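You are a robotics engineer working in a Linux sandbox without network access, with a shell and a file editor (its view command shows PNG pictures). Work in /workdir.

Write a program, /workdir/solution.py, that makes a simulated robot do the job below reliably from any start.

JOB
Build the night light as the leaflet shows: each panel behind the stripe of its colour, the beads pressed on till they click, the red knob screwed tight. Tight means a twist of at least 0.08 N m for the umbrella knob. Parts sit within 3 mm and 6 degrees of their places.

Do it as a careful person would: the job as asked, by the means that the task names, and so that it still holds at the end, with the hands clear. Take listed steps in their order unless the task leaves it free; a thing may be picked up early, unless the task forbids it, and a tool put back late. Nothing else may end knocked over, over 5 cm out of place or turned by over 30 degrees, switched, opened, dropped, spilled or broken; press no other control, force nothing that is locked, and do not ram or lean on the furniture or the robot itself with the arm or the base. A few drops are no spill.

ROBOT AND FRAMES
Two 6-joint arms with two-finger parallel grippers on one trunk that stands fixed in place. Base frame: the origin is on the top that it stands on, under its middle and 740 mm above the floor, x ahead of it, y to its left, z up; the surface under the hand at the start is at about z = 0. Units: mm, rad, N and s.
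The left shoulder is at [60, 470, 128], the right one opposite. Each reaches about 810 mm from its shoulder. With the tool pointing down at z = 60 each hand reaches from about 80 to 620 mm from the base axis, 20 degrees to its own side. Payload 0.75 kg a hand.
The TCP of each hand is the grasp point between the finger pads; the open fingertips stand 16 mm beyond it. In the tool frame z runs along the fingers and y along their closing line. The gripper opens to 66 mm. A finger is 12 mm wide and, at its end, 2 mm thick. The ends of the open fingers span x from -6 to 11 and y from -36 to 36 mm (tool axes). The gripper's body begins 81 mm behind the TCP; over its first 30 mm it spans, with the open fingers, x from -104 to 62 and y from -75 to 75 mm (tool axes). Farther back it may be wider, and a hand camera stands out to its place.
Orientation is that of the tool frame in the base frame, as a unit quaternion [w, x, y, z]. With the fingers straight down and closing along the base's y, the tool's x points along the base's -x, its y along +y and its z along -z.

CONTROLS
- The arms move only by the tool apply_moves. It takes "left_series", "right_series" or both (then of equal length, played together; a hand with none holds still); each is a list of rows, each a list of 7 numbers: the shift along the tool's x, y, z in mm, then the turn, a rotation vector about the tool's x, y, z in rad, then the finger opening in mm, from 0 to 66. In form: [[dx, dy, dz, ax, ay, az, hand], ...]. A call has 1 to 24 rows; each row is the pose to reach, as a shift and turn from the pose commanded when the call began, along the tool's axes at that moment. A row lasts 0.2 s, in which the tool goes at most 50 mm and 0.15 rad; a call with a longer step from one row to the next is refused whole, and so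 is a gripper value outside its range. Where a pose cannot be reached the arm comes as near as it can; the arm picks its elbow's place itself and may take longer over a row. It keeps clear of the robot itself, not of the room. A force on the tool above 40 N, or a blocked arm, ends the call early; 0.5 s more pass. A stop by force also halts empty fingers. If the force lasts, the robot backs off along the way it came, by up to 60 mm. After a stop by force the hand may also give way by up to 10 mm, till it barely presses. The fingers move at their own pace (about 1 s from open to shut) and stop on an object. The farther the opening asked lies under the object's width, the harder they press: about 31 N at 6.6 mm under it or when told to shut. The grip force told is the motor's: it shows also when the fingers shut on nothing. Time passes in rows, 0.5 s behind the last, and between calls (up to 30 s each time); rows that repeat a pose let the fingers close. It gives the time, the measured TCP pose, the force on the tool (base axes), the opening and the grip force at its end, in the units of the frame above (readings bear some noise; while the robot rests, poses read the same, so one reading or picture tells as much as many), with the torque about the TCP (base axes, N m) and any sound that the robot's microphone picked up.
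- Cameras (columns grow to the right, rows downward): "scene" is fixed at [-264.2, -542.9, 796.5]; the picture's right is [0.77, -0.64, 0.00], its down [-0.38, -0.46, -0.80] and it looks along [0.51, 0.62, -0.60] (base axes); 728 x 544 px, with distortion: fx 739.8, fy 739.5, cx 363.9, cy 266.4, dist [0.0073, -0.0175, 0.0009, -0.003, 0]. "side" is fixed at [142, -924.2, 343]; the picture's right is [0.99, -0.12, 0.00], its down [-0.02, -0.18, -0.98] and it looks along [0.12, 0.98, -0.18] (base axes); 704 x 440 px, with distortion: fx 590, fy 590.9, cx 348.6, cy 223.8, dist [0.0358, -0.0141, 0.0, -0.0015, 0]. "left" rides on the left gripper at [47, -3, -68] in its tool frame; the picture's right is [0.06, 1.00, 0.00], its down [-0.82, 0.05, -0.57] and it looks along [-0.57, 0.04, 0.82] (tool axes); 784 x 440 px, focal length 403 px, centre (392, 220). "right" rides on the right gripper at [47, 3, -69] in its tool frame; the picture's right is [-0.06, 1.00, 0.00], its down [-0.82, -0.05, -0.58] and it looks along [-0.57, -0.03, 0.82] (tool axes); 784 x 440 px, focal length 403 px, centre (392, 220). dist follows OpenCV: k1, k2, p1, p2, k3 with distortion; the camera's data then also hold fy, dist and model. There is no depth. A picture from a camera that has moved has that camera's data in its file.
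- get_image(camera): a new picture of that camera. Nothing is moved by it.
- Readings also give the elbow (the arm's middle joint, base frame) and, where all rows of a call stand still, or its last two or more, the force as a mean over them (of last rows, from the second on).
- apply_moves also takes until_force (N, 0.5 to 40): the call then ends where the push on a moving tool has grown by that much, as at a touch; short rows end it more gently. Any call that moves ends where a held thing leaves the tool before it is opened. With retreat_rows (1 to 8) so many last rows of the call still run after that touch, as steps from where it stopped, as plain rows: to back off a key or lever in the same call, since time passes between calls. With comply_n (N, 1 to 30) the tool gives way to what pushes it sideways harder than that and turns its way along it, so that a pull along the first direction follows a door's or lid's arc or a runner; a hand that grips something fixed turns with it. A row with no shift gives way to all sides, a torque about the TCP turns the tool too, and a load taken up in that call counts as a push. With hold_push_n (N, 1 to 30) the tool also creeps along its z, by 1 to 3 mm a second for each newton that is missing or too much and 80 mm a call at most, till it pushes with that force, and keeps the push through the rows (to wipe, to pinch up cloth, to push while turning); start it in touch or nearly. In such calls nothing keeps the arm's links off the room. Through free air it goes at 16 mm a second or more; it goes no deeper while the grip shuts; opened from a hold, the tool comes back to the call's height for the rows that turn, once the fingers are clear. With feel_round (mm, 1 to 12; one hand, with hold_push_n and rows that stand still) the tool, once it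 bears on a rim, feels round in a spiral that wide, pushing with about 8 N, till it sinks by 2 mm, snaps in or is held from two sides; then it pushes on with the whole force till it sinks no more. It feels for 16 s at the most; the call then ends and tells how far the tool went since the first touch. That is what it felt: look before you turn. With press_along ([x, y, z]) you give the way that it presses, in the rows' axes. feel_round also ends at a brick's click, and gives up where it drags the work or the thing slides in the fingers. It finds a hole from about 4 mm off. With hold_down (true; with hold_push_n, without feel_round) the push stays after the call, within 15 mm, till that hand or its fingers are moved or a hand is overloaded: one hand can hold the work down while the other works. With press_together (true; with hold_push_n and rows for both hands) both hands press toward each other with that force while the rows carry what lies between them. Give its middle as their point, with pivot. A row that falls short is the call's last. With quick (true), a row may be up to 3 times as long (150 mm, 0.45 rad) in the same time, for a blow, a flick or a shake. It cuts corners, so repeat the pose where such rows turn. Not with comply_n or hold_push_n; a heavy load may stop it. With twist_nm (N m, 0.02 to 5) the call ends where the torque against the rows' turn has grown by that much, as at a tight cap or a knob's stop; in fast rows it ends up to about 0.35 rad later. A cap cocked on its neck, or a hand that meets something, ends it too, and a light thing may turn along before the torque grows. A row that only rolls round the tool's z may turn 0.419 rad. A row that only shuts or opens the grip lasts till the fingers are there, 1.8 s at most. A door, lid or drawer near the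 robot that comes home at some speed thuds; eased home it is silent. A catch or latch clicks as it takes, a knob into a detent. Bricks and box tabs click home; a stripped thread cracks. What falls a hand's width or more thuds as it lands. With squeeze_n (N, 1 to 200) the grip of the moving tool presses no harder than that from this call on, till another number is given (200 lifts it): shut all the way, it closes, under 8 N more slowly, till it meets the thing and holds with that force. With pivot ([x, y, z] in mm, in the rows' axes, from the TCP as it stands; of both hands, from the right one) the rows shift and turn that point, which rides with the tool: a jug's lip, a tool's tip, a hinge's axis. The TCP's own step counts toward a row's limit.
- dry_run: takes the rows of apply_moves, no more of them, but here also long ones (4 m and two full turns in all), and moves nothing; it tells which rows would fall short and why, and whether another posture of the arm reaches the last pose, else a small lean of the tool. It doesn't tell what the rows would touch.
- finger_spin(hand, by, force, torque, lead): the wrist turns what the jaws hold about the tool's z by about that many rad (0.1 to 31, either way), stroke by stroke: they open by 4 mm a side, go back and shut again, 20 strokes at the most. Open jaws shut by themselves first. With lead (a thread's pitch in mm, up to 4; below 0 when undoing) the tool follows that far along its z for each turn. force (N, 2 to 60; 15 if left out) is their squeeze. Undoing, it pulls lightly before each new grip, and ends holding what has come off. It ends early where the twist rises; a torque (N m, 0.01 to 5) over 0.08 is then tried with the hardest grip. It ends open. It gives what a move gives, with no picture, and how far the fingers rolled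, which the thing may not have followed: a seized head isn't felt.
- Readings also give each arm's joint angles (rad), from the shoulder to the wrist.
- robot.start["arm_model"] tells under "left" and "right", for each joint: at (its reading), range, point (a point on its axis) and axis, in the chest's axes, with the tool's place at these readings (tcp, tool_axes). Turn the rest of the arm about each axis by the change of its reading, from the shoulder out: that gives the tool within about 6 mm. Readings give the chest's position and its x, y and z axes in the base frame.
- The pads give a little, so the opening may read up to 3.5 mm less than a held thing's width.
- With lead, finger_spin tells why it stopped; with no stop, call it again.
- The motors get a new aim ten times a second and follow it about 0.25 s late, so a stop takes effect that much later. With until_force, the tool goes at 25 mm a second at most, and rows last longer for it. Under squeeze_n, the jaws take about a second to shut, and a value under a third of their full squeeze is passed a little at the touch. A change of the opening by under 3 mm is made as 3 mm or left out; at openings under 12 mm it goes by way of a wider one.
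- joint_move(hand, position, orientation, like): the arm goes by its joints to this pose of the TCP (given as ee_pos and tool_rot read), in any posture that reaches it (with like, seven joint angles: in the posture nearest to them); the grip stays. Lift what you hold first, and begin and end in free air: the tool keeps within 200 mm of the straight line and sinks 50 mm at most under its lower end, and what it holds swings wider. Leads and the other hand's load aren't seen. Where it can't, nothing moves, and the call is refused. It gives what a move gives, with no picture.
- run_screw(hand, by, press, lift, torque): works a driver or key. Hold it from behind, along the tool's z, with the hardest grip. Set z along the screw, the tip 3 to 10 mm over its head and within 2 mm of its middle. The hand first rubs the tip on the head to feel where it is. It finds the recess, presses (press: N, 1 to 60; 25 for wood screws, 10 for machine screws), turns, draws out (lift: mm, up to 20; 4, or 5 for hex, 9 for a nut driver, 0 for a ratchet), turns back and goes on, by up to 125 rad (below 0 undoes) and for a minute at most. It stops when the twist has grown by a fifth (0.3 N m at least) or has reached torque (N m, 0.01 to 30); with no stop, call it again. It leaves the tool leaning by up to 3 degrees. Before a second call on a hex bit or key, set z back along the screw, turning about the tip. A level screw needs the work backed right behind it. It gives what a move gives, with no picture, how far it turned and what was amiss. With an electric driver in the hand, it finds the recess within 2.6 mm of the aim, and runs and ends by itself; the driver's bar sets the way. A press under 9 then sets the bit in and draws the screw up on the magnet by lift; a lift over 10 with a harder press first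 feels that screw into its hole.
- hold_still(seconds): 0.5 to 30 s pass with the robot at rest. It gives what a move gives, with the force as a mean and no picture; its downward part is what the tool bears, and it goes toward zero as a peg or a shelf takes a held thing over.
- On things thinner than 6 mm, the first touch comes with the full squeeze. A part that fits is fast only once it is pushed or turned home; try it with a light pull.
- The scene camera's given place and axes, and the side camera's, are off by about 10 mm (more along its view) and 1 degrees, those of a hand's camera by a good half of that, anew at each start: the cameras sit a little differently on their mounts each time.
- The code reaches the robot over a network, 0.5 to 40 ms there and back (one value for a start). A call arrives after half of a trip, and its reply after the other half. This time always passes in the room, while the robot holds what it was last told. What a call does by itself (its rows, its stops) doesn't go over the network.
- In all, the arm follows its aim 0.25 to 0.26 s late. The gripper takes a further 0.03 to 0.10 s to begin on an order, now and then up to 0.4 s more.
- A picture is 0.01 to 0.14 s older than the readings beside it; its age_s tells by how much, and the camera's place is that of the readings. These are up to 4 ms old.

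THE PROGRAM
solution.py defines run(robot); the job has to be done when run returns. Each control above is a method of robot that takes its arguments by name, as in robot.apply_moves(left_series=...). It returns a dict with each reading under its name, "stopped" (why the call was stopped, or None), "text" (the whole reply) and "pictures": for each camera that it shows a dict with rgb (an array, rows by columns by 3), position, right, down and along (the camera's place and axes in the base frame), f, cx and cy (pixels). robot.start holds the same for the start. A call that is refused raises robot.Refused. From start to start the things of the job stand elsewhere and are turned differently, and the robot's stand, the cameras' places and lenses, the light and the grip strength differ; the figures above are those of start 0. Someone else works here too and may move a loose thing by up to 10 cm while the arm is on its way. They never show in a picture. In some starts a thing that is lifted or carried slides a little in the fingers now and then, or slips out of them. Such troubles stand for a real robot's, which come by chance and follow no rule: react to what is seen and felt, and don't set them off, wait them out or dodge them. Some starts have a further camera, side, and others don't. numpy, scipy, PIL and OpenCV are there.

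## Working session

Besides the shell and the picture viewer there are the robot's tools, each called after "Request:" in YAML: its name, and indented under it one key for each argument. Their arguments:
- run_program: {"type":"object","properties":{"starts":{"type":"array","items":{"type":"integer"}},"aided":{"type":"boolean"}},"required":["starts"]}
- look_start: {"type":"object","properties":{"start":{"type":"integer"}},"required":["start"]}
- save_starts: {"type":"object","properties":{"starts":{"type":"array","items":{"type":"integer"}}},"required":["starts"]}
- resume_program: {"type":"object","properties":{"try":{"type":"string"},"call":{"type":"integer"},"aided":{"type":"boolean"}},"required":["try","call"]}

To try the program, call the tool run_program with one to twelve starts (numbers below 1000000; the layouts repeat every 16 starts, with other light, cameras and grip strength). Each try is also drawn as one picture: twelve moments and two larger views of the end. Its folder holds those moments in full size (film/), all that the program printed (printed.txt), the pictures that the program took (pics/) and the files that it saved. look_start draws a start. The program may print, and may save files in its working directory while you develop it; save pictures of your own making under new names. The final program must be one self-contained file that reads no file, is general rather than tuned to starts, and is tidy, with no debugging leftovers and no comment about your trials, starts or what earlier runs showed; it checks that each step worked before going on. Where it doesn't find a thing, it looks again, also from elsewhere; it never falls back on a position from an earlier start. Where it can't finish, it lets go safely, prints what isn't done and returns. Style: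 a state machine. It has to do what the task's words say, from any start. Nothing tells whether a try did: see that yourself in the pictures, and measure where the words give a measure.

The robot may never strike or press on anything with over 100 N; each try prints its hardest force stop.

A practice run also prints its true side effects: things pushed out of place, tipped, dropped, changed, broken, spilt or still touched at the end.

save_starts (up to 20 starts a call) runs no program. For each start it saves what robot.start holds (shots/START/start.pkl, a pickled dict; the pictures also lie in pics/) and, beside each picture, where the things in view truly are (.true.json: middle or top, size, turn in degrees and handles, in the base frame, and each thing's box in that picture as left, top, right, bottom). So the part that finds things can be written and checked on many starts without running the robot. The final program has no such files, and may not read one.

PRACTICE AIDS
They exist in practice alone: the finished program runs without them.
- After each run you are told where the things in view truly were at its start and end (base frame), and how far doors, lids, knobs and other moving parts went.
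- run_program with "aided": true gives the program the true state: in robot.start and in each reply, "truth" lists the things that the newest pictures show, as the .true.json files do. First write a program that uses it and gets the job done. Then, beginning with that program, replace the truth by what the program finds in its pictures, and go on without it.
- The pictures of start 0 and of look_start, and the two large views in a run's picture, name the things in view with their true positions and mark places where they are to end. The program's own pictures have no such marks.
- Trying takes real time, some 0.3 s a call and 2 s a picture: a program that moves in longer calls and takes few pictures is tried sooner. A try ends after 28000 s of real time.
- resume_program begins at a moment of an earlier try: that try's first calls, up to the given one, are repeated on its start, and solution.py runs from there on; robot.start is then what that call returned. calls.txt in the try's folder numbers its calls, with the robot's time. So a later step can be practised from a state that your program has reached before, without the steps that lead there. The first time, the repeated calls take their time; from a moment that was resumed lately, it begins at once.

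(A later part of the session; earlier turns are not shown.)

View /workdir/v/m0.png

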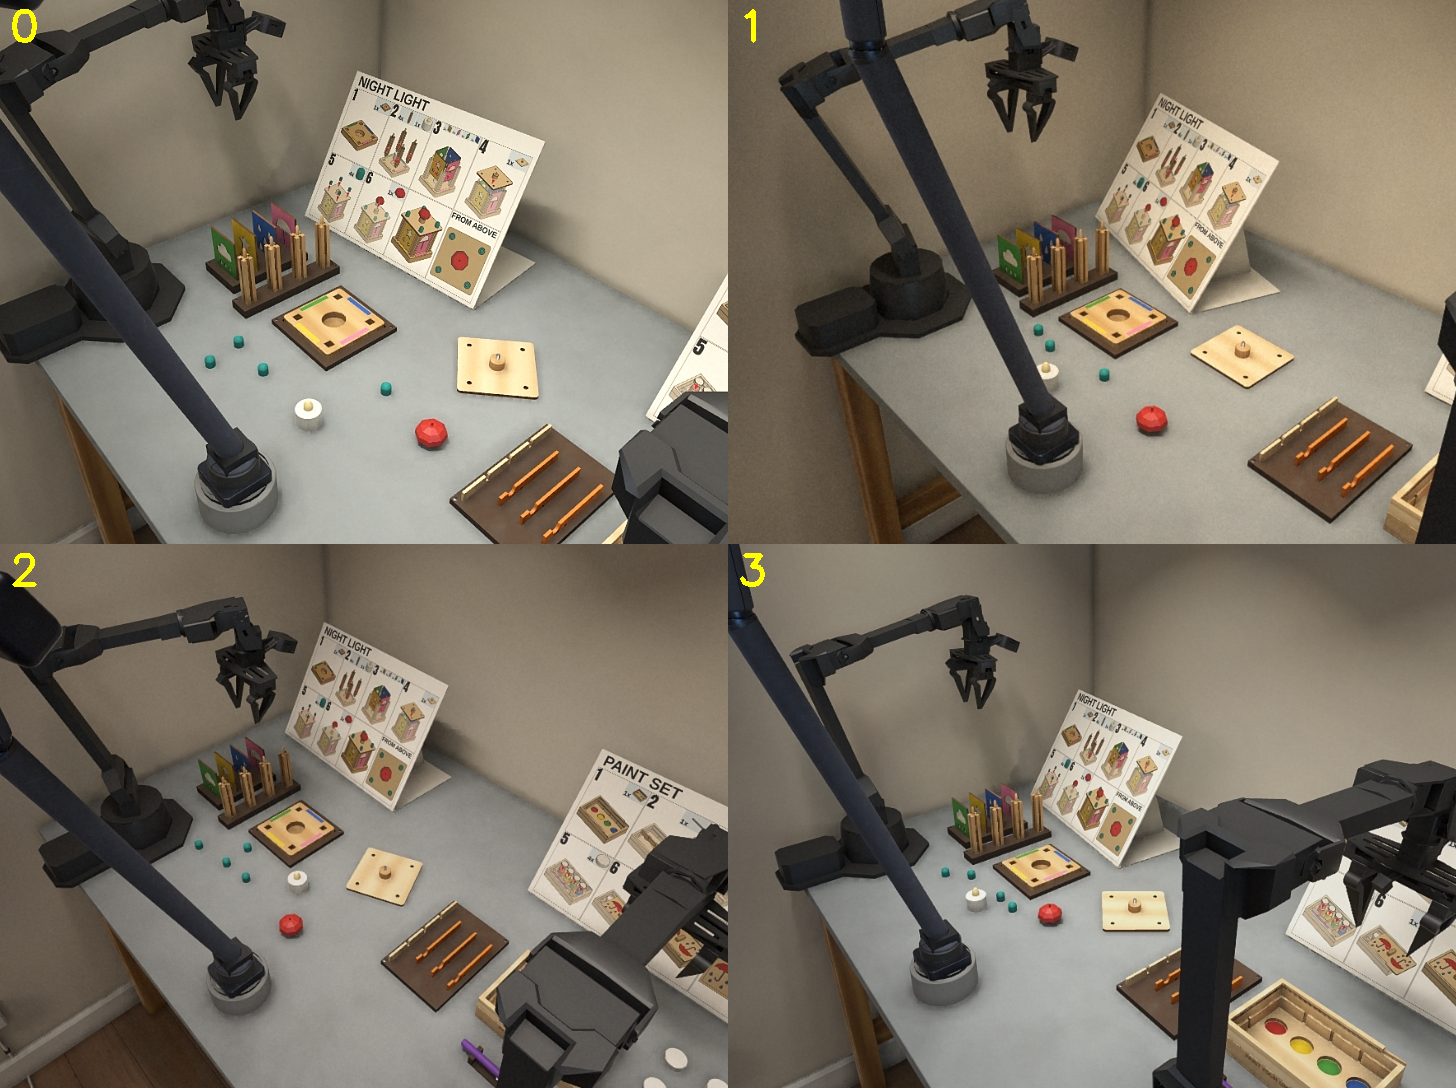

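View /workdir/v/m1.png

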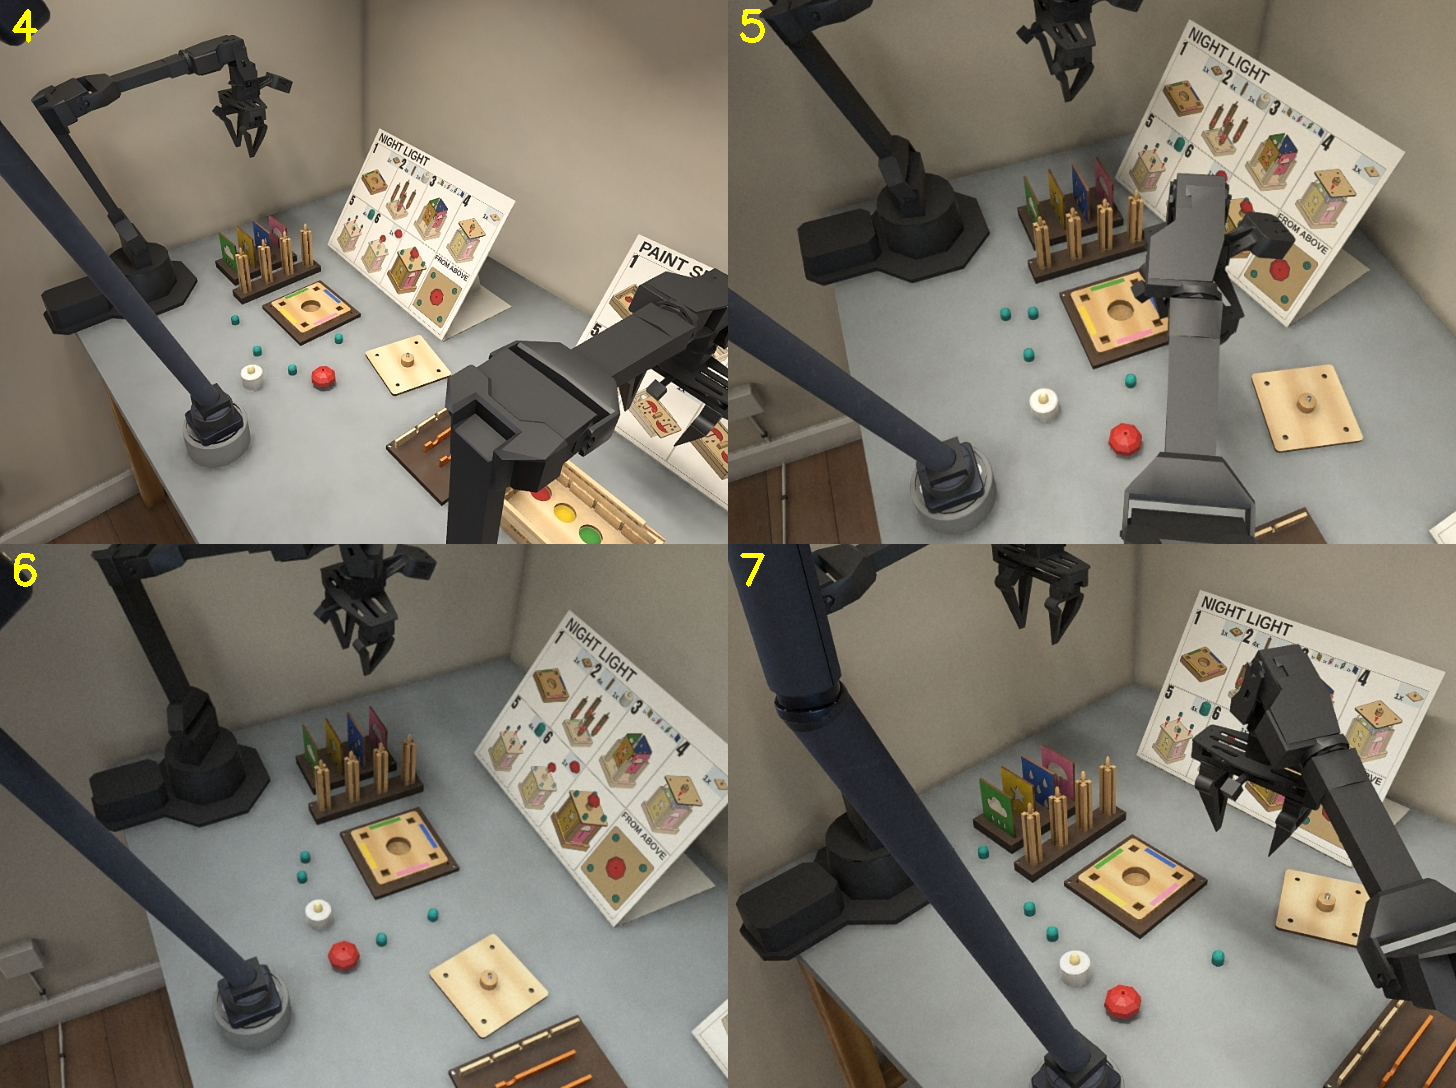

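View /workdir/v/m2.png

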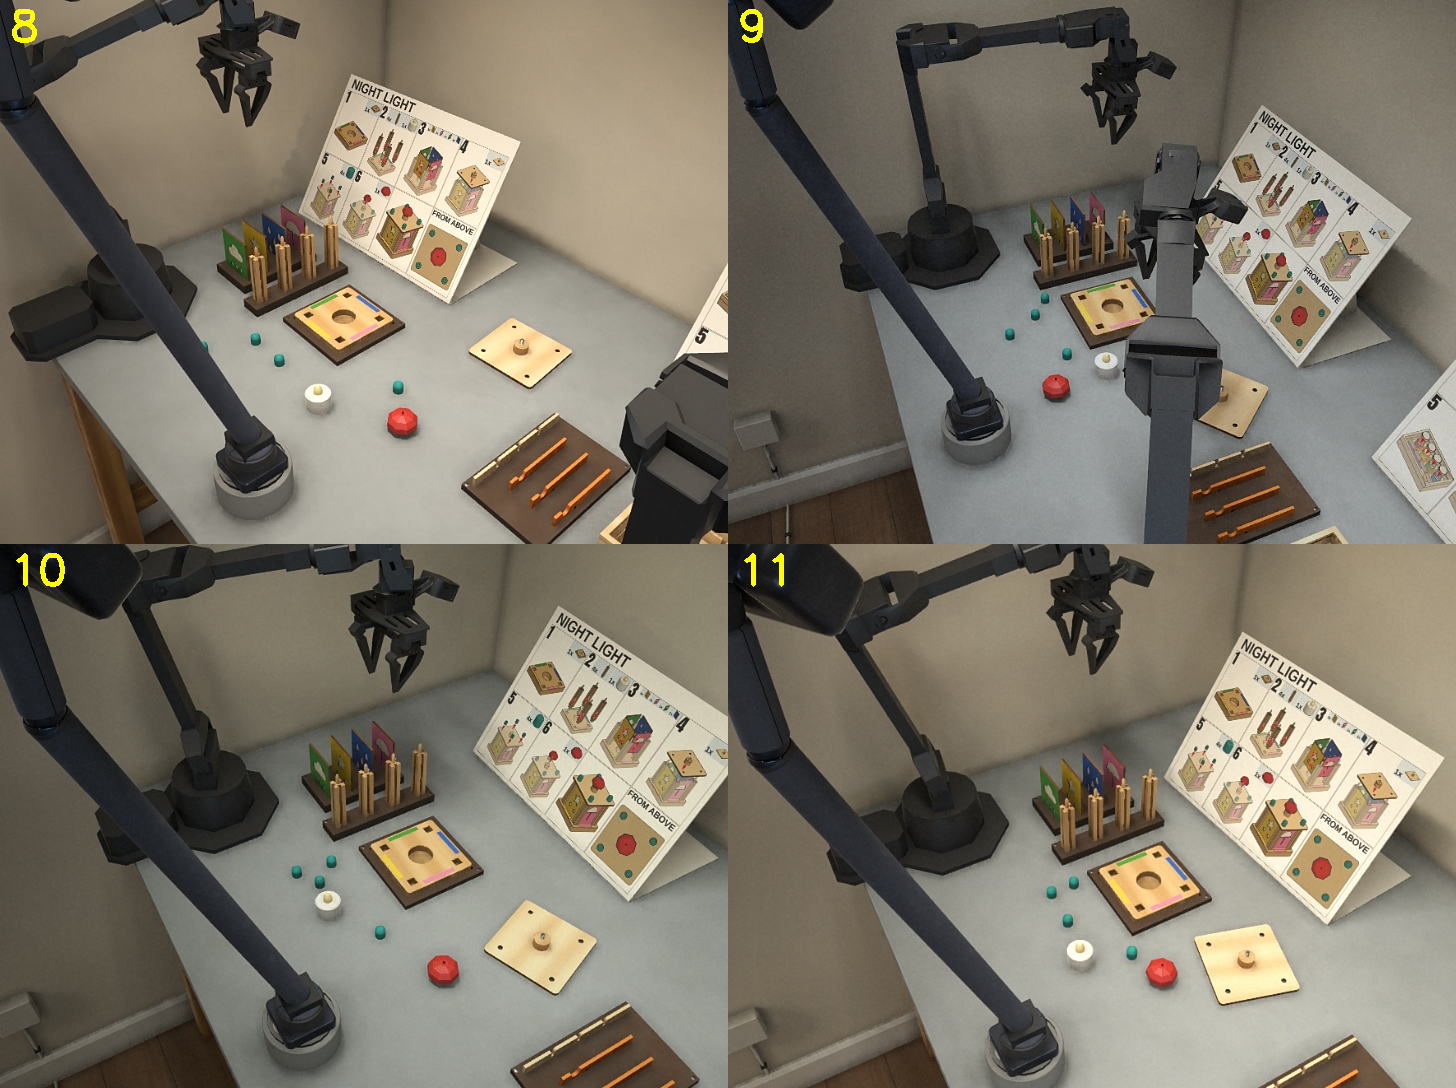

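View /workdir/v/m3.png

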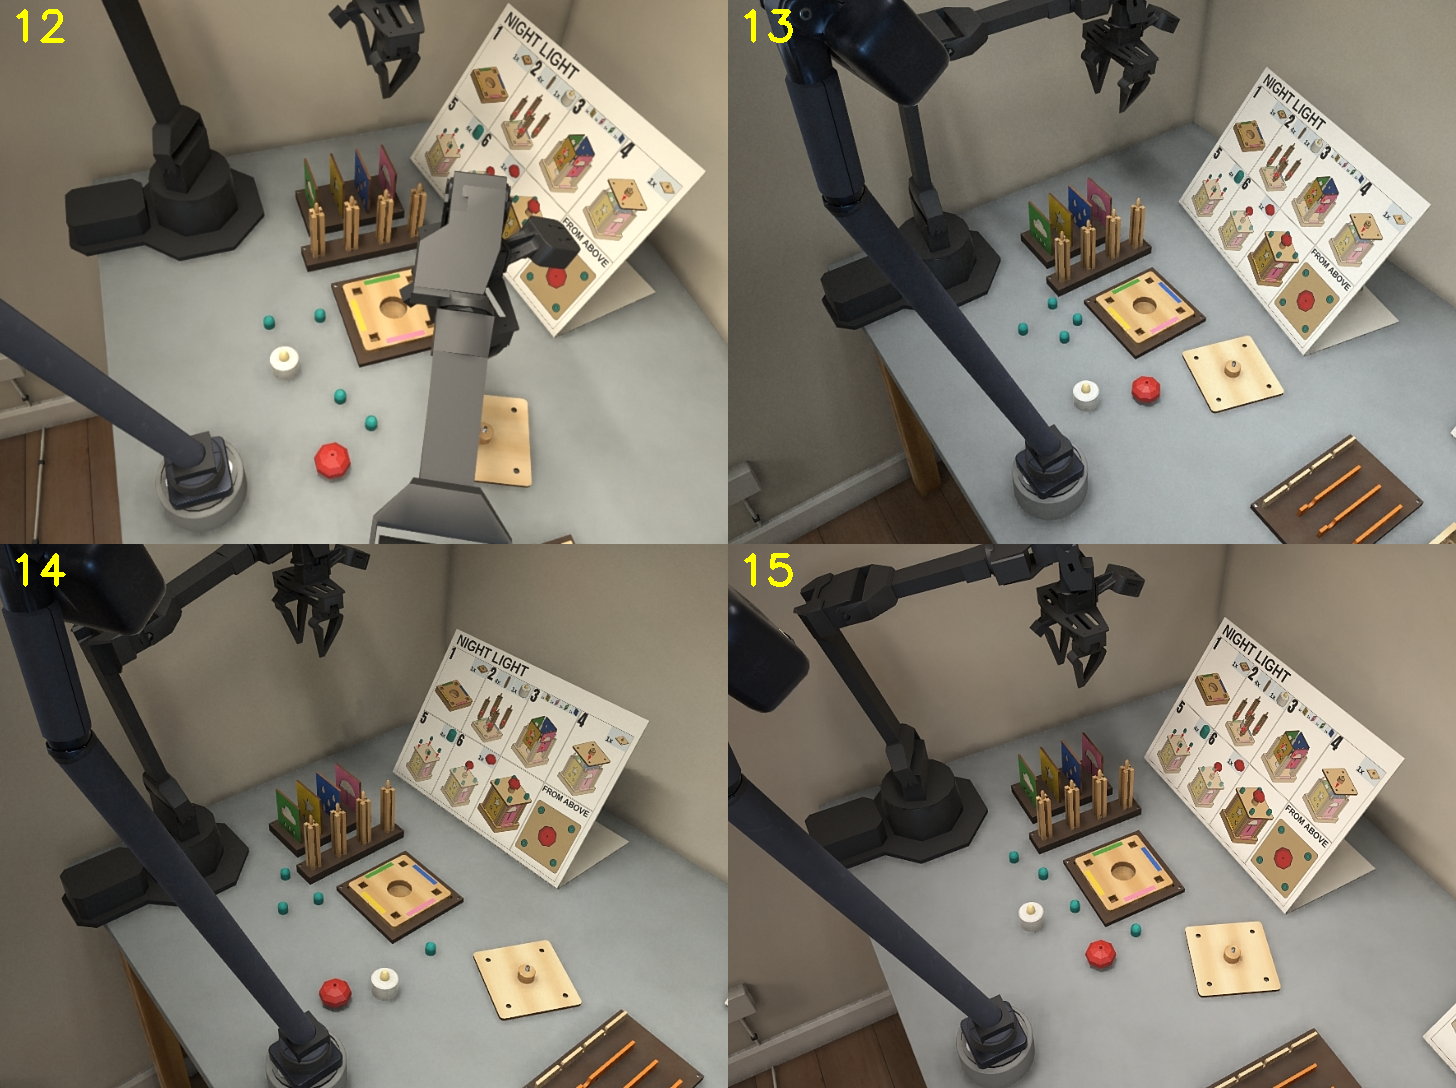

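```bash
cd /workdir; cat > dev/tr.py <<'E'
import json
for s in range(20):
    t=json.load(open(f'shots/{s}/pics/000_scene.true.json'))['things']
    names={}
    for x in t: names.setdefault(x['name'],[]).append((int(x['centre'][0]),int(x['centre'][1]),int(x['yaw'])))
    print(s,'post',names['corner post'][0],names['corner post'][-1],'pan',names['side panel'][0], 'L',names.get('battery light'),'R',names.get('roof plate'),'K',names.get('umbrella knob'),'B',[b[:2] for b in names['cap bead']], [k for k in names if k not in('corner post','side panel','battery light','roof plate','umbrella knob','cap bead')])
E
python3 dev/tr.py
python3 -c "
import pickle,cv2
d=pickle.load(open('shots/15/start.pkl','rb'))
im=d['pictures']['scene']['rgb'][:,:,::-1]
cv2.imwrite('v/a.png',cv2.resize(im[60:380,400:700],None,fx=4,fy=4,interpolation=cv2.INTER_CUBIC))
d=pickle.load(open('shots/12/start.pkl','rb'))
im=d['pictures']['scene']['rgb'][:,:,::-1]
cv2.imwrite('v/b.png',cv2.resize(im[130:380,250:470],None,fx=5,fy=5,interpolation=cv2.INTER_CUBIC))
"
```

```text
0 post (222, 315, -90) (378, 315, -90) pan (321, 410, -90) L [(147, 48, -29)] R [(434, -50, 43)] K [(258, -86, -98)] B [(99, 237), (157, 247), (152, 171), (269, 21)] ['paint case']
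1 post (222, 315, -90) (378, 315, -90) pan (321, 410, -90) L [(105, 133, 27)] R [(386, -17, 90)] K [(161, -38, -102)] B [(178, 250), (182, 87), (165, 202)] ['paint case', 'leaflet']
2 post (222, 365, -90) (378, 365, -90) pan (321, 460, -90) L [(209, 111, 148)] R [(350, 13, 24)] K [(136, 40, -103)] B [(127, 343), (196, 266), (145, 197), (140, 259)] ['paint case']
3 post (222, 315, -90) (378, 315, -90) pan (321, 410, -90) L [(137, 156, -86)] R [(360, -39, -38)] K [(223, 37, -109)] B [(138, 293), (176, 253), (183, 148), (184, 105)] ['paint case']
4 post (222, 315, -90) (378, 315, -90) pan (321, 410, -90) L [(107, 82, -42)] R [(355, -53, -103)] K [(208, 6, -100)] B [(162, 251), (152, 144), (293, 78), (177, 61)] ['paint case']
5 post (222, 315, -90) (378, 315, -90) pan (321, 410, -90) L [(142, 75, -85)] R [(476, -53, -103)] K [(225, -12, 126)] B [(138, 249), (177, 236), (148, 165), (268, 71)] ['long divider']
6 post (222, 315, -90) (378, 315, -90) pan (321, 410, -90) L [(135, 112, -79)] R [(313, -85, -80)] K [(144, 32, 157)] B [(139, 195), (157, 231), (294, 48), (205, 39)] ['paint case']
7 post (222, 315, -90) (378, 315, -90) pan (321, 410, -90) L [(125, 131, -89)] R [(446, -35, -154)] K [(130, 54, -81)] B [(188, 392), (149, 198), (159, 254), (268, 15)] ['night light base']
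8 post (222, 315, -90) (378, 315, -90) pan (321, 410, -90) L [(153, 63, -114)] R [(470, -54, -176)] K [(217, -48, -70)] B [(86, 279), (162, 242), (162, 176), (263, 10)] ['paint case']
9 post (222, 315, -90) (378, 315, -90) pan (321, 410, -90) L [(232, 54, -83)] R [(376, -70, 37)] K [(141, 42, -126)] B [(110, 193), (167, 225), (198, 262), (185, 110)] ['long divider']
10 post (222, 315, -90) (378, 315, -90) pan (321, 410, -90) L [(124, 168, -108)] R [(360, -44, -160)] K [(211, -13, -95)] B [(115, 260), (173, 252), (137, 222), (170, 90)] ['paint case']
11 post (222, 315, -90) (378, 315, -90) pan (321, 410, -90) L [(137, 110, -60)] R [(345, -11, -16)] K [(226, 28, -80)] B [(156, 245), (196, 246), (153, 181), (208, 81)] ['paint case']
12 post (222, 315, -90) (378, 315, -90) pan (321, 410, -90) L [(130, 139, -65)] R [(348, -31, -23)] K [(155, -12, -116)] B [(124, 215), (197, 207), (189, 73), (217, 25)] ['night light base']
13 post (222, 315, -90) (378, 315, -90) pan (321, 410, -90) L [(118, 90, -102)] R [(334, 5, -107)] K [(199, 49, -153)] B [(110, 261), (180, 282), (156, 209), (195, 229)] ['paint case']
14 post (222, 315, -90) (378, 315, -90) pan (321, 410, -90) L [(164, 52, 84)] R [(337, -57, -115)] K [(101, 82, 8)] B [(133, 271), (178, 335), (189, 254), (263, 66)] ['paint case']
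15 post (222, 315, -90) (378, 315, -90) pan (321, 410, -90) L [(131, 175, -53)] R [(365, -27, 67)] K [(193, 65, 151)] B [(158, 304), (186, 249), (202, 165), (263, 81)] ['paint case']
16 post (222, 315, -90) (378, 315, -90) pan (321, 410, -90) L [(147, 48, -29)] R [(434, -50, 43)] K [(258, -86, -98)] B [(99, 237), (157, 247), (152, 171), (269, 21)] ['paint case']
17 post (222, 315, -90) (378, 315, -90) pan (321, 410, -90) L [(105, 133, 27)] R [(386, -17, 90)] K [(161, -38, -102)] B [(155, 296), (178, 250), (182, 87), (165, 202)] ['night light base']
18 post (222, 365, -90) (378, 365, -90) pan (321, 460, -90) L [(209, 111, 148)] R [(350, 13, 24)] K [(136, 40, -103)] B [(127, 343), (196, 266), (145, 197), (140, 259)] ['paint case']
19 post (222, 315, -90) (378, 315, -90) pan (321, 410, -90) L [(137, 156, -86)] R [(360, -39, -38)] K [(223, 37, -109)] B [(138, 293), (176, 253), (183, 148), (184, 105)] ['paint case']
```

View /workdir/v/a.png

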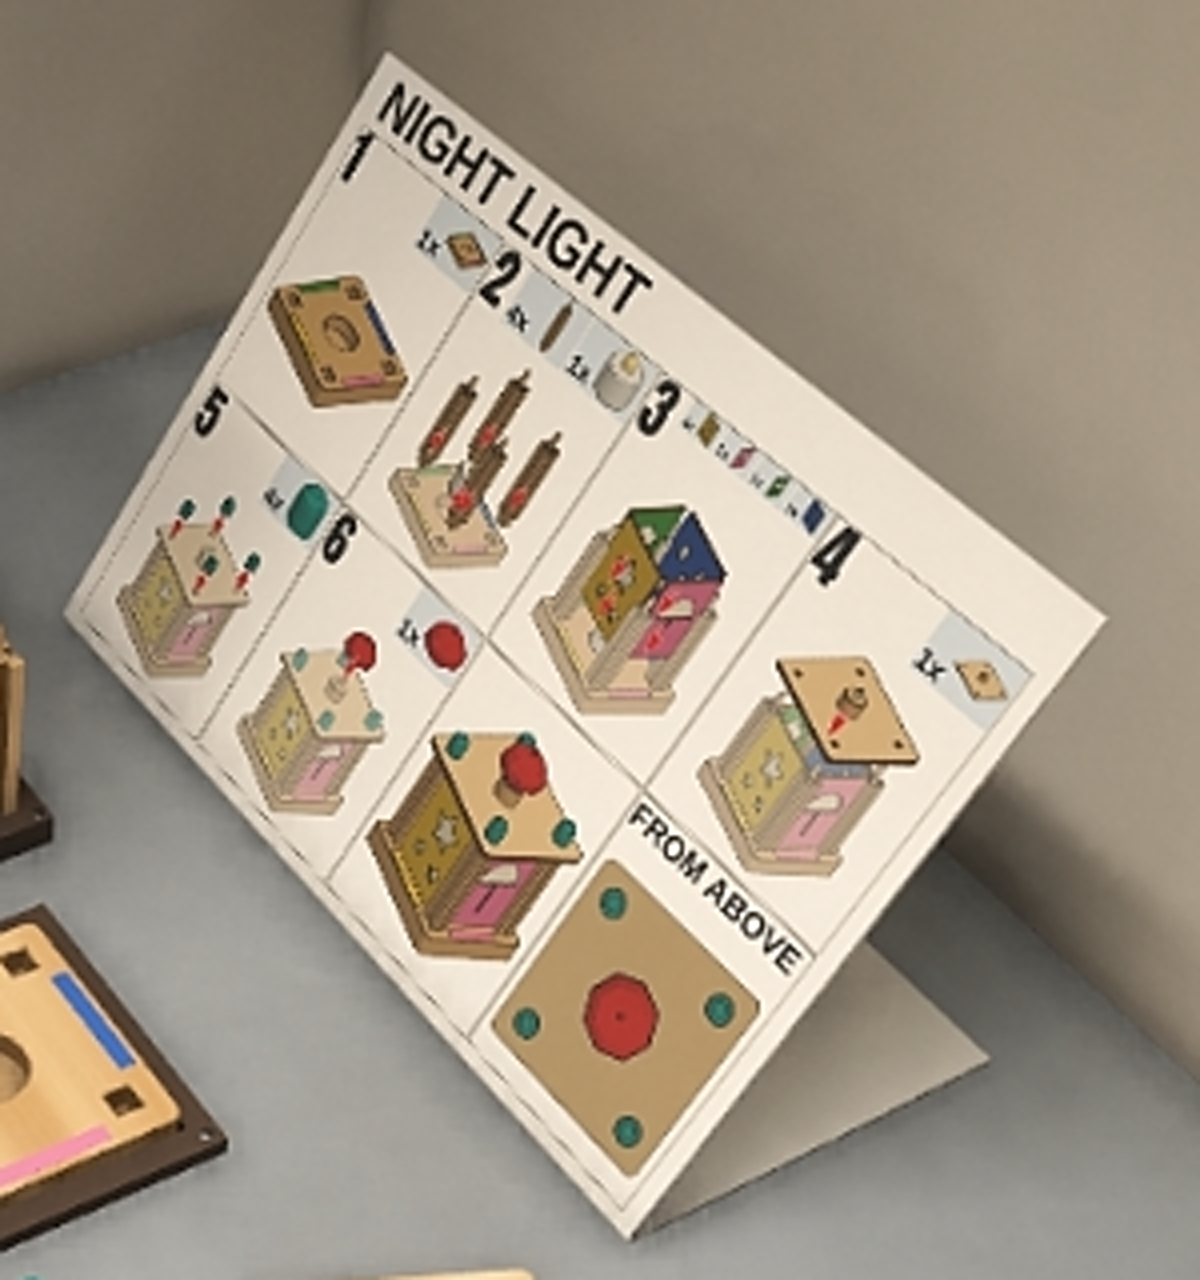

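View /workdir/v/b.png

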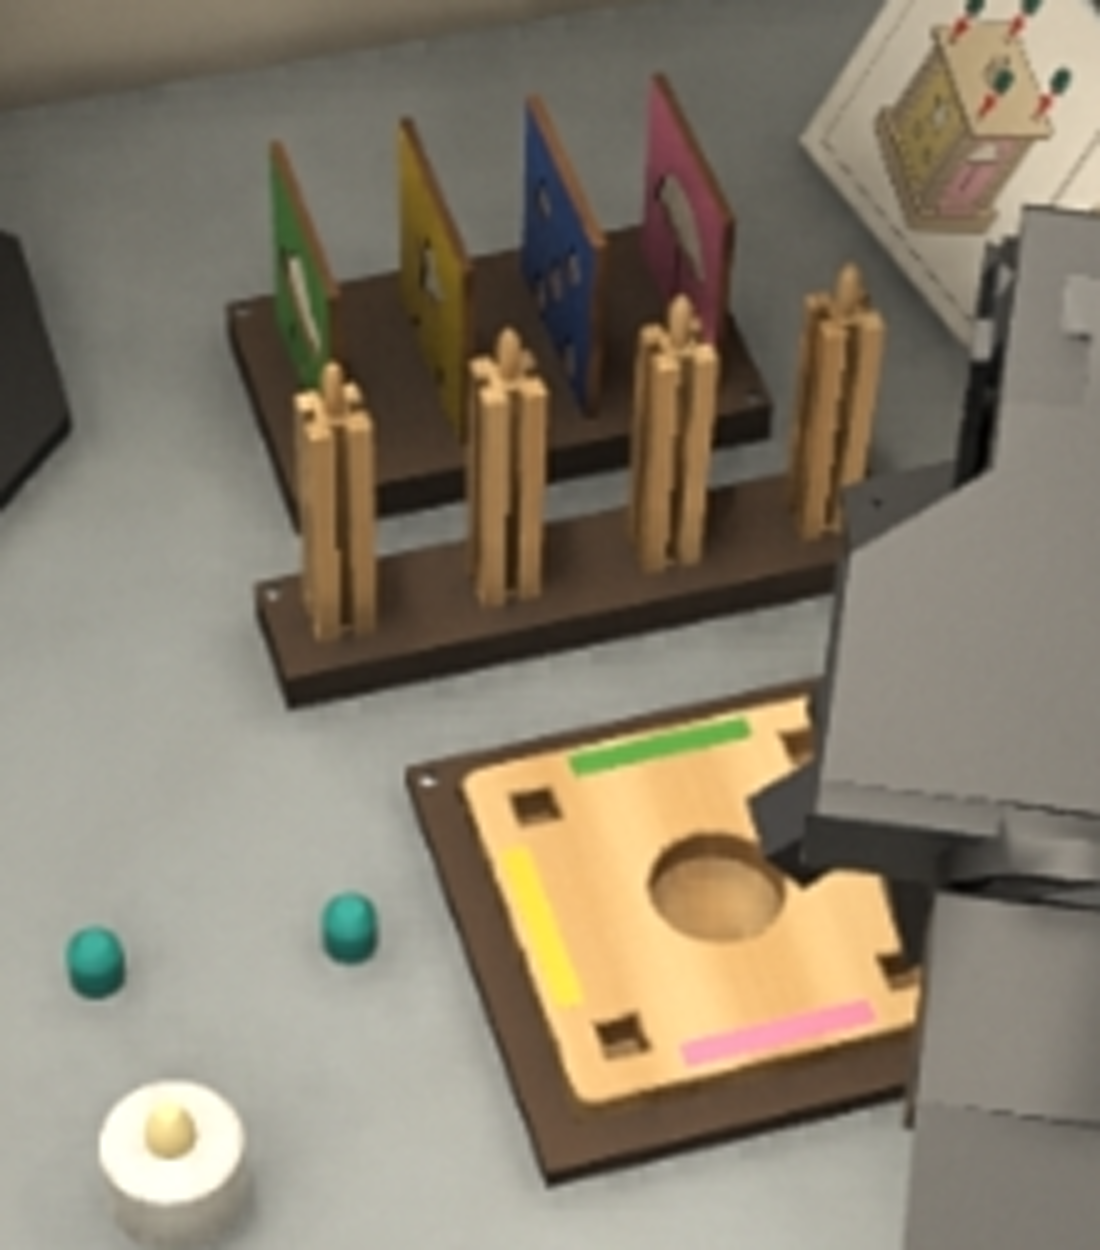

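```bash
cd /workdir; cat > dev/lib0.py <<'E'
import numpy as np, pickle, os, time, sys
from scipy.spatial.transform import Rotation as Rot
def qR(q): return Rot.from_quat([q[1],q[2],q[3],q[0]]).as_matrix()
def Rz(a): return Rot.from_rotvec([0,0,a]).as_matrix()
DOWN=np.diag([-1.,1,-1])
def tool(yaw=0,pitch=0):
    return Rz(np.radians(yaw))@DOWN@Rot.from_rotvec([0,np.radians(pitch),0]).as_matrix()
class Arm:
    def __init__(s,robot,side):
        s.robot=robot; s.side=side; s.r=robot.start
        s.p=np.array(s.r[side+'_ee_pos']); s.R=qR(s.r[side+'_tool_rot']); s.g=66
    def go(s,p,R=None,g=None,step=30,hold=0,**kw):
        p=np.array(p,float); R=s.R if R is None else R; g=s.g if g is None else g
        d=s.R.T@(p-s.p); rv=Rot.from_matrix(s.R.T@R).as_rotvec()
        n=int(max(1,np.ceil(np.linalg.norm(d)/step),np.ceil(np.linalg.norm(rv)/0.14)))
        rows=[list(d*k/n)+list(rv*k/n)+[g] for k in range(1,n+1)]
        rows+=[rows[-1]]*hold
        s.r=s.robot.apply_moves(**{s.side+'_series':[[float(x) for x in r] for r in rows]},**kw)
        s.p,s.R,s.g=p,R,g
        return s.r
E
cat dev/lib0.py > solution.py; cat >> solution.py <<'E'
def run(robot):
    print(os.getcwd(), os.listdir('.'), os.path.exists('/workdir/dev'), os.cpu_count(), [m for m in dir(robot) if m[0]!='_'])
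    L=Arm(robot,'left'); log=[]
    def shot(tag):
        t=time.time()
        r=robot.get_image(camera='left'); log.append((tag,L.p,L.R,r))
        print(tag,L.p,r.get('left_ee_pos'),r.get('left_tool_rot'),r.get('left_contact_force'),list(r['pictures']),time.time()-t, r.get('time_s'))
        return r
    t=time.time()
    r=L.go([300,165,200],tool(0)); print(r['text'],list(r),list(r['pictures']),time.time()-t)
    r=shot('a'); print(r['text'],list(r)); print(r.get('truth'))
    L.go([330,165,120],tool(0)); shot('b')
    L.go([330,165,70],tool(0)); shot('c')
    L.go([300,165,60],tool(0),g=0,hold=5); shot('d')
    L.go([300,165,180],tool(0),g=66); shot('e')
    L.go([250,315,180],tool(0)); shot('f')
    L.go([274,315,150],tool(0)); shot('g')
    L.go([274,410,170],tool(0)); shot('h')
    L.go([274,380,170],tool(-90)); shot('i')
    L.go([274,165,170],tool(-90)); shot('j')
    L.go([400,0,100],tool(-50,-10)); shot('k')
    L.go([240,-60,80],tool(-70,-15)); shot('l')
    L.go([150,171,60],tool(-70)); shot('m')
    L.go([150,48,90],tool(-70)); shot('n')
    pickle.dump(log,open('log.pkl','wb'))
E
```

```text
(no output)
```

Request:
run_program:
  starts: [0]
  aided: true

```text
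start 0: the program ran to its end; ended at 25 s after 28 calls; force stops 0; side effects: none; picture: runs/002_start0/film.png
truly, at the start (base frame, mm): battery light middle [147.0, 48.0, 21.0], turned -29.0 degrees; corner post middle [222.0, 315.0, 64.0], turned -90.0 degrees; corner post middle [274.0, 315.0, 64.0], turned -90.0 degrees; corner post middle [326.0, 315.0, 64.0], turned -90.0 degrees; corner post middle [378.0, 315.0, 64.0], turned -90.0 degrees; side panel middle [321.0, 410.0, 48.0], turned -90.0 degrees; side panel middle [237.0, 410.0, 48.0], turned -90.0 degrees; side panel middle [363.0, 410.0, 48.0], turned -90.0 degrees; side panel middle [279.0, 410.0, 48.0], turned -90.0 degrees; roof plate middle [434.0, -50.0, 15.0], turned 43.0 degrees; cap bead middle [99.0, 237.0, 9.0], turned -3.0 degrees; cap bead middle [157.0, 247.0, 9.0], turned -117.0 degrees; cap bead middle [152.0, 171.0, 9.0], turned -55.0 degrees; cap bead middle [269.0, 21.0, 9.0], turned -111.0 degrees; umbrella knob middle [258.0, -86.0, 18.0], turned -98.0 degrees; paint case middle [310.0, -445.0, 26.0], turned -90.0 degrees
truly, at the end (base frame, mm): battery light middle [147.0, 48.0, 21.0], turned -29.0 degrees; corner post middle [222.0, 315.0, 64.0], turned -90.0 degrees; corner post middle [274.0, 315.0, 64.0], turned -90.0 degrees; corner post middle [326.0, 315.0, 64.0], turned -90.0 degrees; corner post middle [378.0, 315.0, 64.0], turned -90.0 degrees; side panel middle [321.0, 410.0, 48.0], turned -90.0 degrees; side panel middle [237.0, 410.0, 48.0], turned -90.0 degrees; side panel middle [363.0, 410.0, 48.0], turned -90.0 degrees; side panel middle [279.0, 410.0, 48.0], turned -90.0 degrees; roof plate middle [434.0, -50.0, 15.0],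 turned 43.0 degrees; cap bead middle [99.0, 237.0, 9.0], turned -3.0 degrees; cap bead middle [157.0, 247.0, 9.0], turned -117.0 degrees; cap bead middle [152.0, 171.0, 9.0], turned -55.0 degrees; cap bead middle [269.0, 21.0, 9.0], turned -111.0 degrees; umbrella knob middle [258.0, -86.0, 18.0], turned -98.0 degrees; paint case middle [310.0, -445.0, 26.0], turned -90.0 degrees
, {'name': 'corner post', 'centre': [378.0, 315.0, 64.0], 'size': [18.0, 18.0, 119.0], 'yaw': -90.0, 'tilt': 0, 'foot_top_z': [4.0, 123.0]}, {'name': 'side panel', 'centre': [321.0, 410.0, 48.0], 'size': [73.0, 4.0, 89.0], 'yaw': -90.0, 'tilt': 0, 'foot_top_z': [3.0, 92.0]}, {'name': 'side panel', 'centre': [237.0, 410.0, 48.0], 'size': [73.0, 4.0, 89.0], 'yaw': -90.0, 'tilt': 0, 'foot_top_z': [3.0, 92.0]}, {'name': 'side panel', 'centre': [363.0, 410.0, 48.0], 'size': [73.0, 4.0, 89.0], 'yaw': -90.0, 'tilt': 0, 'foot_top_z': [3.0, 92.0]}, {'name': 'side panel', 'centre': [279.0, 410.0, 48.0], 'size': [73.0, 4.0, 89.0], 'yaw': -90.0, 'tilt': 0, 'foot_top_z': [3.0, 92.0]}, {'name': 'roof plate', 'centre': [434.0, -50.0, 15.0], 'size': [120.0, 120.0, 30.0], 'yaw': 43.0, 'tilt': 0, 'foot_top_z': [0.0, 30.0]}, {'name': 'cap bead', 'centre': [99.0, 237.0, 9.0], 'size': [16.0, 16.0, 17.0], 'yaw': -3.0, 'tilt': 0, 'foot_top_z': [0.0, 17.0]}, {'name': 'cap bead', 'centre': [157.0, 247.0, 9.0], 'size': [16.0, 16.0, 17.0], 'yaw': -117.0, 'tilt': 0, 'foot_top_z': [0.0, 17.0]}, {'name': 'cap bead', 'centre': [152.0, 171.0, 9.0], 'size': [16.0, 16.0, 17.0], 'yaw': -55.0, 'tilt': 0, 'foot_top_z': [0.0, 17.0]}, {'name': 'cap bead', 'centre': [269.0, 21.0, 9.0], 'size': [16.0, 16.0, 17.0], 'yaw': -111.0, 'tilt': 0, 'foot_top_z': [0.0, 17.0]}, {'name': 'umbrella knob', 'centre': [258.0, -86.0, 18.0], 'size': [46.0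, 46.0, 35.0], 'yaw': -98.0, 'tilt': 0, 'foot_top_z': [0.0, 35.0]}, {'name': 'night light base', 'centre': [300.0, 185.0, 9.0], 'size': [120.0, 120.0, 18.0], 'yaw': -90.0, 'tilt': 0, 'foot_top_z': [0.0, 18.0]}]
b [330. 165. 120.] None None None ['left'] 0.5724010467529297 None
c [330. 165.  70.] None None None ['left'] 0.7989034652709961 None
d [300. 165.  60.] None None None ['left'] 0.5838654041290283 None
e [300. 165. 180.] None None None ['left'] 0.6079800128936768 None
f [250. 315. 180.] None None None ['left'] 0.6415245532989502 None
g [274. 315. 150.] None None None ['left'] 0.5933387279510498 None
h [274. 410. 170.] None None None ['left'] 0.6440024375915527 None
i [274. 380. 170.] None None None ['left'] 0.9557263851165771 None
j [274. 165. 170.] None None None ['left'] 0.6985361576080322 None
k [400.   0. 100.] None None None ['left'] 0.679344892501831 None
l [240. -60.  80.] None None None ['left'] 1.738642692565918 None
m [150. 171.  60.] None None None ['left'] 0.5960891246795654 None
n [150.  48.  90.] None None None ['left'] 0.6072037220001221 None
```

```bash
cd /workdir; ls -R runs/002_start0 | head -70; cut -c1-900 runs/002_start0/printed.txt | head -50; cat runs/002_start0/calls.txt | cut -c1-200 | head
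```

```text
runs/002_start0:
calls.txt
film
film.png
log.pkl
pics
printed.txt
solution.py

runs/002_start0/film:
00_0s.png
01_0s.png
02_5s.png
03_5s.png
04_10s.png
05_10s.png
06_15s.png
07_15s.png
08_21s.png
09_21s.png
10_25s.png
11_25s.png

runs/002_start0/pics:
000_left.json
000_left.png
000_right.json
000_right.png
000_scene.json
000_scene.png
000_side.json
000_side.png
002_left.json
002_left.png
004_left.json
004_left.png
007_left.json
007_left.png
009_left.json
009_left.png
011_left.json
011_left.png
013_left.json
013_left.png
016_left.json
016_left.png
018_left.json
018_left.png
021_left.json
021_left.png
023_left.json
023_left.png
025_left.json
025_left.png
028_left.json
028_left.png
030_left.json
030_left.png
032_left.json
032_left.png
/workdir/runs/002_start0 ['.link', 'solution.py', 'printed.txt', 'pics'] True 2 ['Refused', 'start']
time_s: 3.0
left_ee_pos: [296.0, 169.7, 196.6]
left_tool_rot: [-0.003, 0.0, 1.0, 0.01]
left_contact_force: [-4.6, 4.9, -2.0]
left_moment: [0.17, 0.16, -0.02]
left_finger_gap: 66.0
left_gripper_force: 0.1
left_joint angles: [0.909, 0.093, 0.0, 1.562, -0.009, 1.506, 0.909]
left_elbow: [114.0, 401.0, 421.0]
right_ee_pos: [395.9, -470.0, 203.5]
right_tool_rot: [-0.007, -0.002, 1.0, -0.001]
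right_contact_force: [-2.9, 0.2, -1.3]
right_moment: [-0.01, -0.15, 0.01]
right_finger_gap: 66.0
right_gripper_force: 0.0
right_joint angles: [0.002, -0.065, 0.0, 1.73, -0.002, 1.492, -0.003]
right_elbow: [100.0, -470.0, 431.0]
left joints allow a turn about the tool's z of: [3.84, -2.094]
chest position: [-0.1, -0.0, 127.9]
chest axes: [[1.0, 0.0, 0.0], [0.0, 1.0, 0.0], [0.0, 0.0, 1.0]] ['stopped', 'text', 'time_s', 'left_ee_pos', 'left_tool_rot', 'left_contact_force', 'left_moment', 'left_finger_gap', 'left_gripper_force', 'left_joint angles', 'left_elbow', 'right_ee_pos', 'right_tool_rot', 'right_contact_force', 'right_moment', 'right_finger_gap', 'right_gripper_force', 'right_joint angles', 'right_elbow', "left joints allow a turn about the tool's z of", 'chest position', 'chest axes', 'truth', 'pictures'] [] 1.6674587726593018
a [300. 165. 200.] None None None ['left'] 0.6471529006958008 None
taken ['stopped', 'text', 'taken', 'truth', 'pictures']
[{'name': 'battery light', 'centre': [147.0, 48.0, 21.0], 'size': [38.0, 38.0, 41.0], 'yaw': -29.0, 'tilt': 0, 'foot_top_z': [0.0, 41.0]}, {'name': 'corner post', 'centre': [222.0, 315.0, 64.0], 'size': [18.0, 18.0, 119.0], 'yaw': -90.0, 'tilt': 0, 'foot_top_z': [4.0, 123.0]}, {'name': 'corner post', 'centre': [274.0, 315.0, 64.0], 'size': [18.0, 18.0, 119.0], 'yaw': -90.0, 'tilt': 0, 'foot_top_z': [4.0, 123.0]}, {'name': 'corner post', 'centre': [326.0, 315.0, 64.0], 'size': [18.0, 18.0, 119.0], 'yaw': -90.0, 'tilt': 0, 'foot_top_z': [4.0, 123.0]}, {'name': 'corner post', 'centre': [378.0, 315.0, 64.0], 'size': [18.0, 18.0, 119.0], 'yaw': -90.0, 'tilt': 0, 'foot_top_z': [4.0, 123.0]}, {'name': 'side panel', 'centre': [321.0, 410.0, 48.0], 'size': [73.0, 4.0, 89.0], 'yaw': -90.0, 'tilt': 0, 'foot_top_z': [3.0, 92.0]}, {'name':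 'side panel', 'centre': [237.0, 410.0, 48.0], 'size': [73.0, 
b [330. 165. 120.] None None None ['left'] 0.5724010467529297 None
c [330. 165.  70.] None None None ['left'] 0.7989034652709961 None
d [300. 165.  60.] None None None ['left'] 0.5838654041290283 None
e [300. 165. 180.] None None None ['left'] 0.6079800128936768 None
f [250. 315. 180.] None None None ['left'] 0.6415245532989502 None
g [274. 315. 150.] None None None ['left'] 0.5933387279510498 None
h [274. 410. 170.] None None None ['left'] 0.6440024375915527 None
i [274. 380. 170.] None None None ['left'] 0.9557263851165771 None
j [274. 165. 170.] None None None ['left'] 0.6985361576080322 None
k [400.   0. 100.] None None None ['left'] 0.679344892501831 None
l [240. -60.  80.] None None None ['left'] 1.738642692565918 None
m [150. 171.  60.] None None None ['left'] 0.5960891246795654 None
n [150.  48.  90.] None None None ['left'] 0.6072037220001221 None
1 3.0 s apply_moves
2 3.0 s get_image
3 4.1 s apply_moves
4 4.1 s get_image
5 5.0 s apply_moves
6 5.0 s get_image
7 7.0 s apply_moves
8 7.0 s get_image
9 8.3 s apply_moves
10 8.3 s get_image
```

View /workdir/runs/002_start0/film.png

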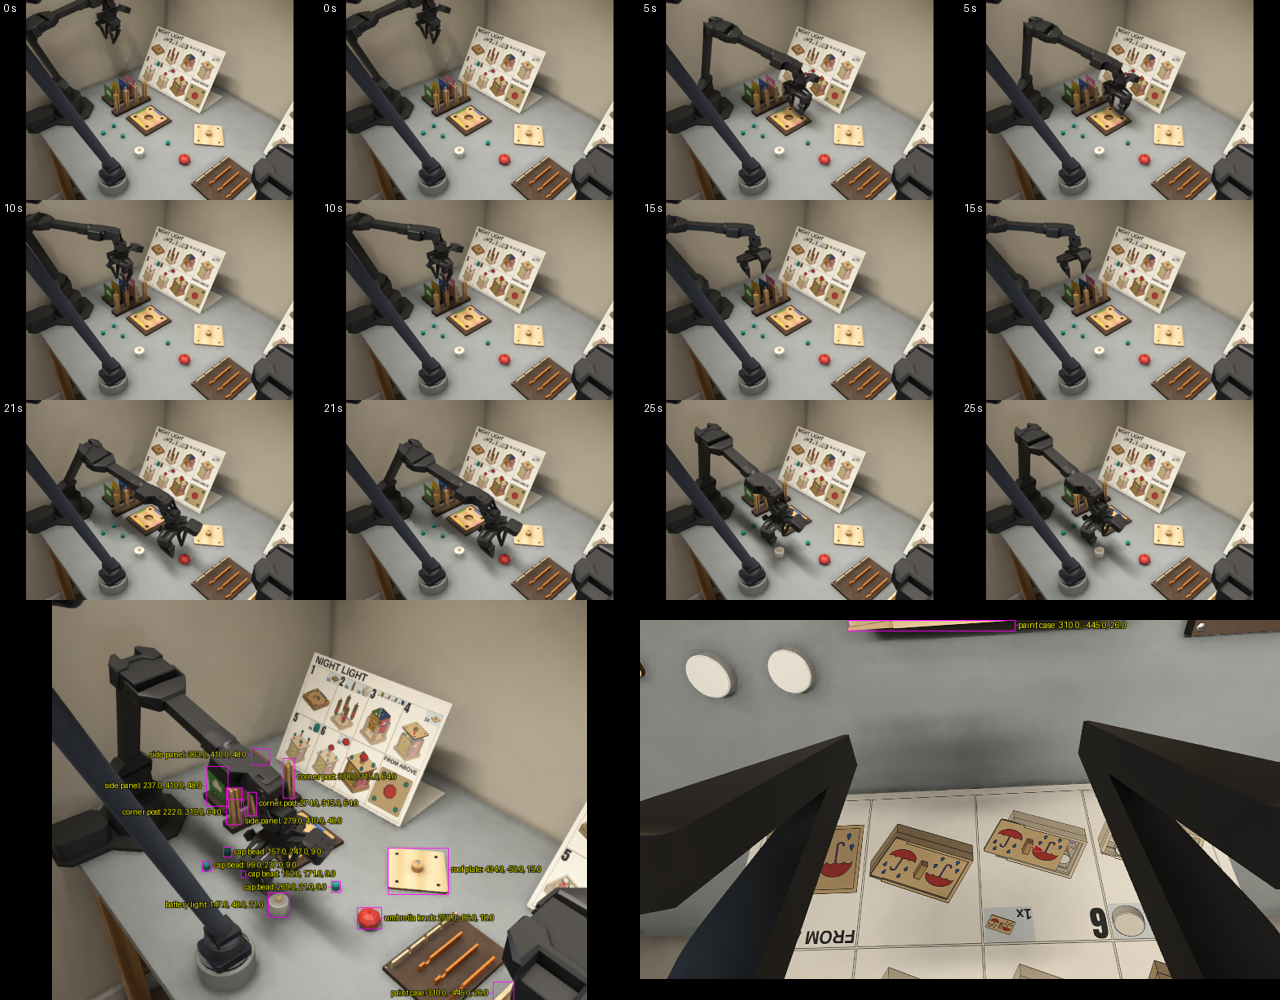

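```bash
cd /workdir; cat > dev/sheet.py <<'E'
import sys,cv2,numpy as np
out=sys.argv[1]; cols=int(sys.argv[2]); sc=float(sys.argv[3])
ims=[]
for f in sys.argv[4:]:
    im=cv2.imread(f); im=cv2.resize(im,None,fx=sc,fy=sc,interpolation=cv2.INTER_AREA if sc<1 else cv2.INTER_CUBIC)
    cv2.putText(im,f.split('/')[-1][:-4],(5,18),0,.55,(0,255,255),1); ims.append(im)
h=max(i.shape[0] for i in ims); w=max(i.shape[1] for i in ims)
rows=(len(ims)+cols-1)//cols
S=np.zeros((rows*h,cols*w,3),np.uint8)
for k,i in enumerate(ims): S[k//cols*h:k//cols*h+i.shape[0],k%cols*w:k%cols*w+i.shape[1]]=i
cv2.imwrite(out,S)
E
P=runs/002_start0/pics; python3 dev/sheet.py v/a.png 2 1 $P/002_left.png $P/004_left.png $P/007_left.png $P/009_left.png $P/013_left.png $P/016_left.png;  python3 dev/sheet.py v/b.png 2 1 $P/018_left.png $P/021_left.png $P/025_left.png $P/028_left.png $P/030_left.png $P/032_left.png
```

```text
(no output)
```

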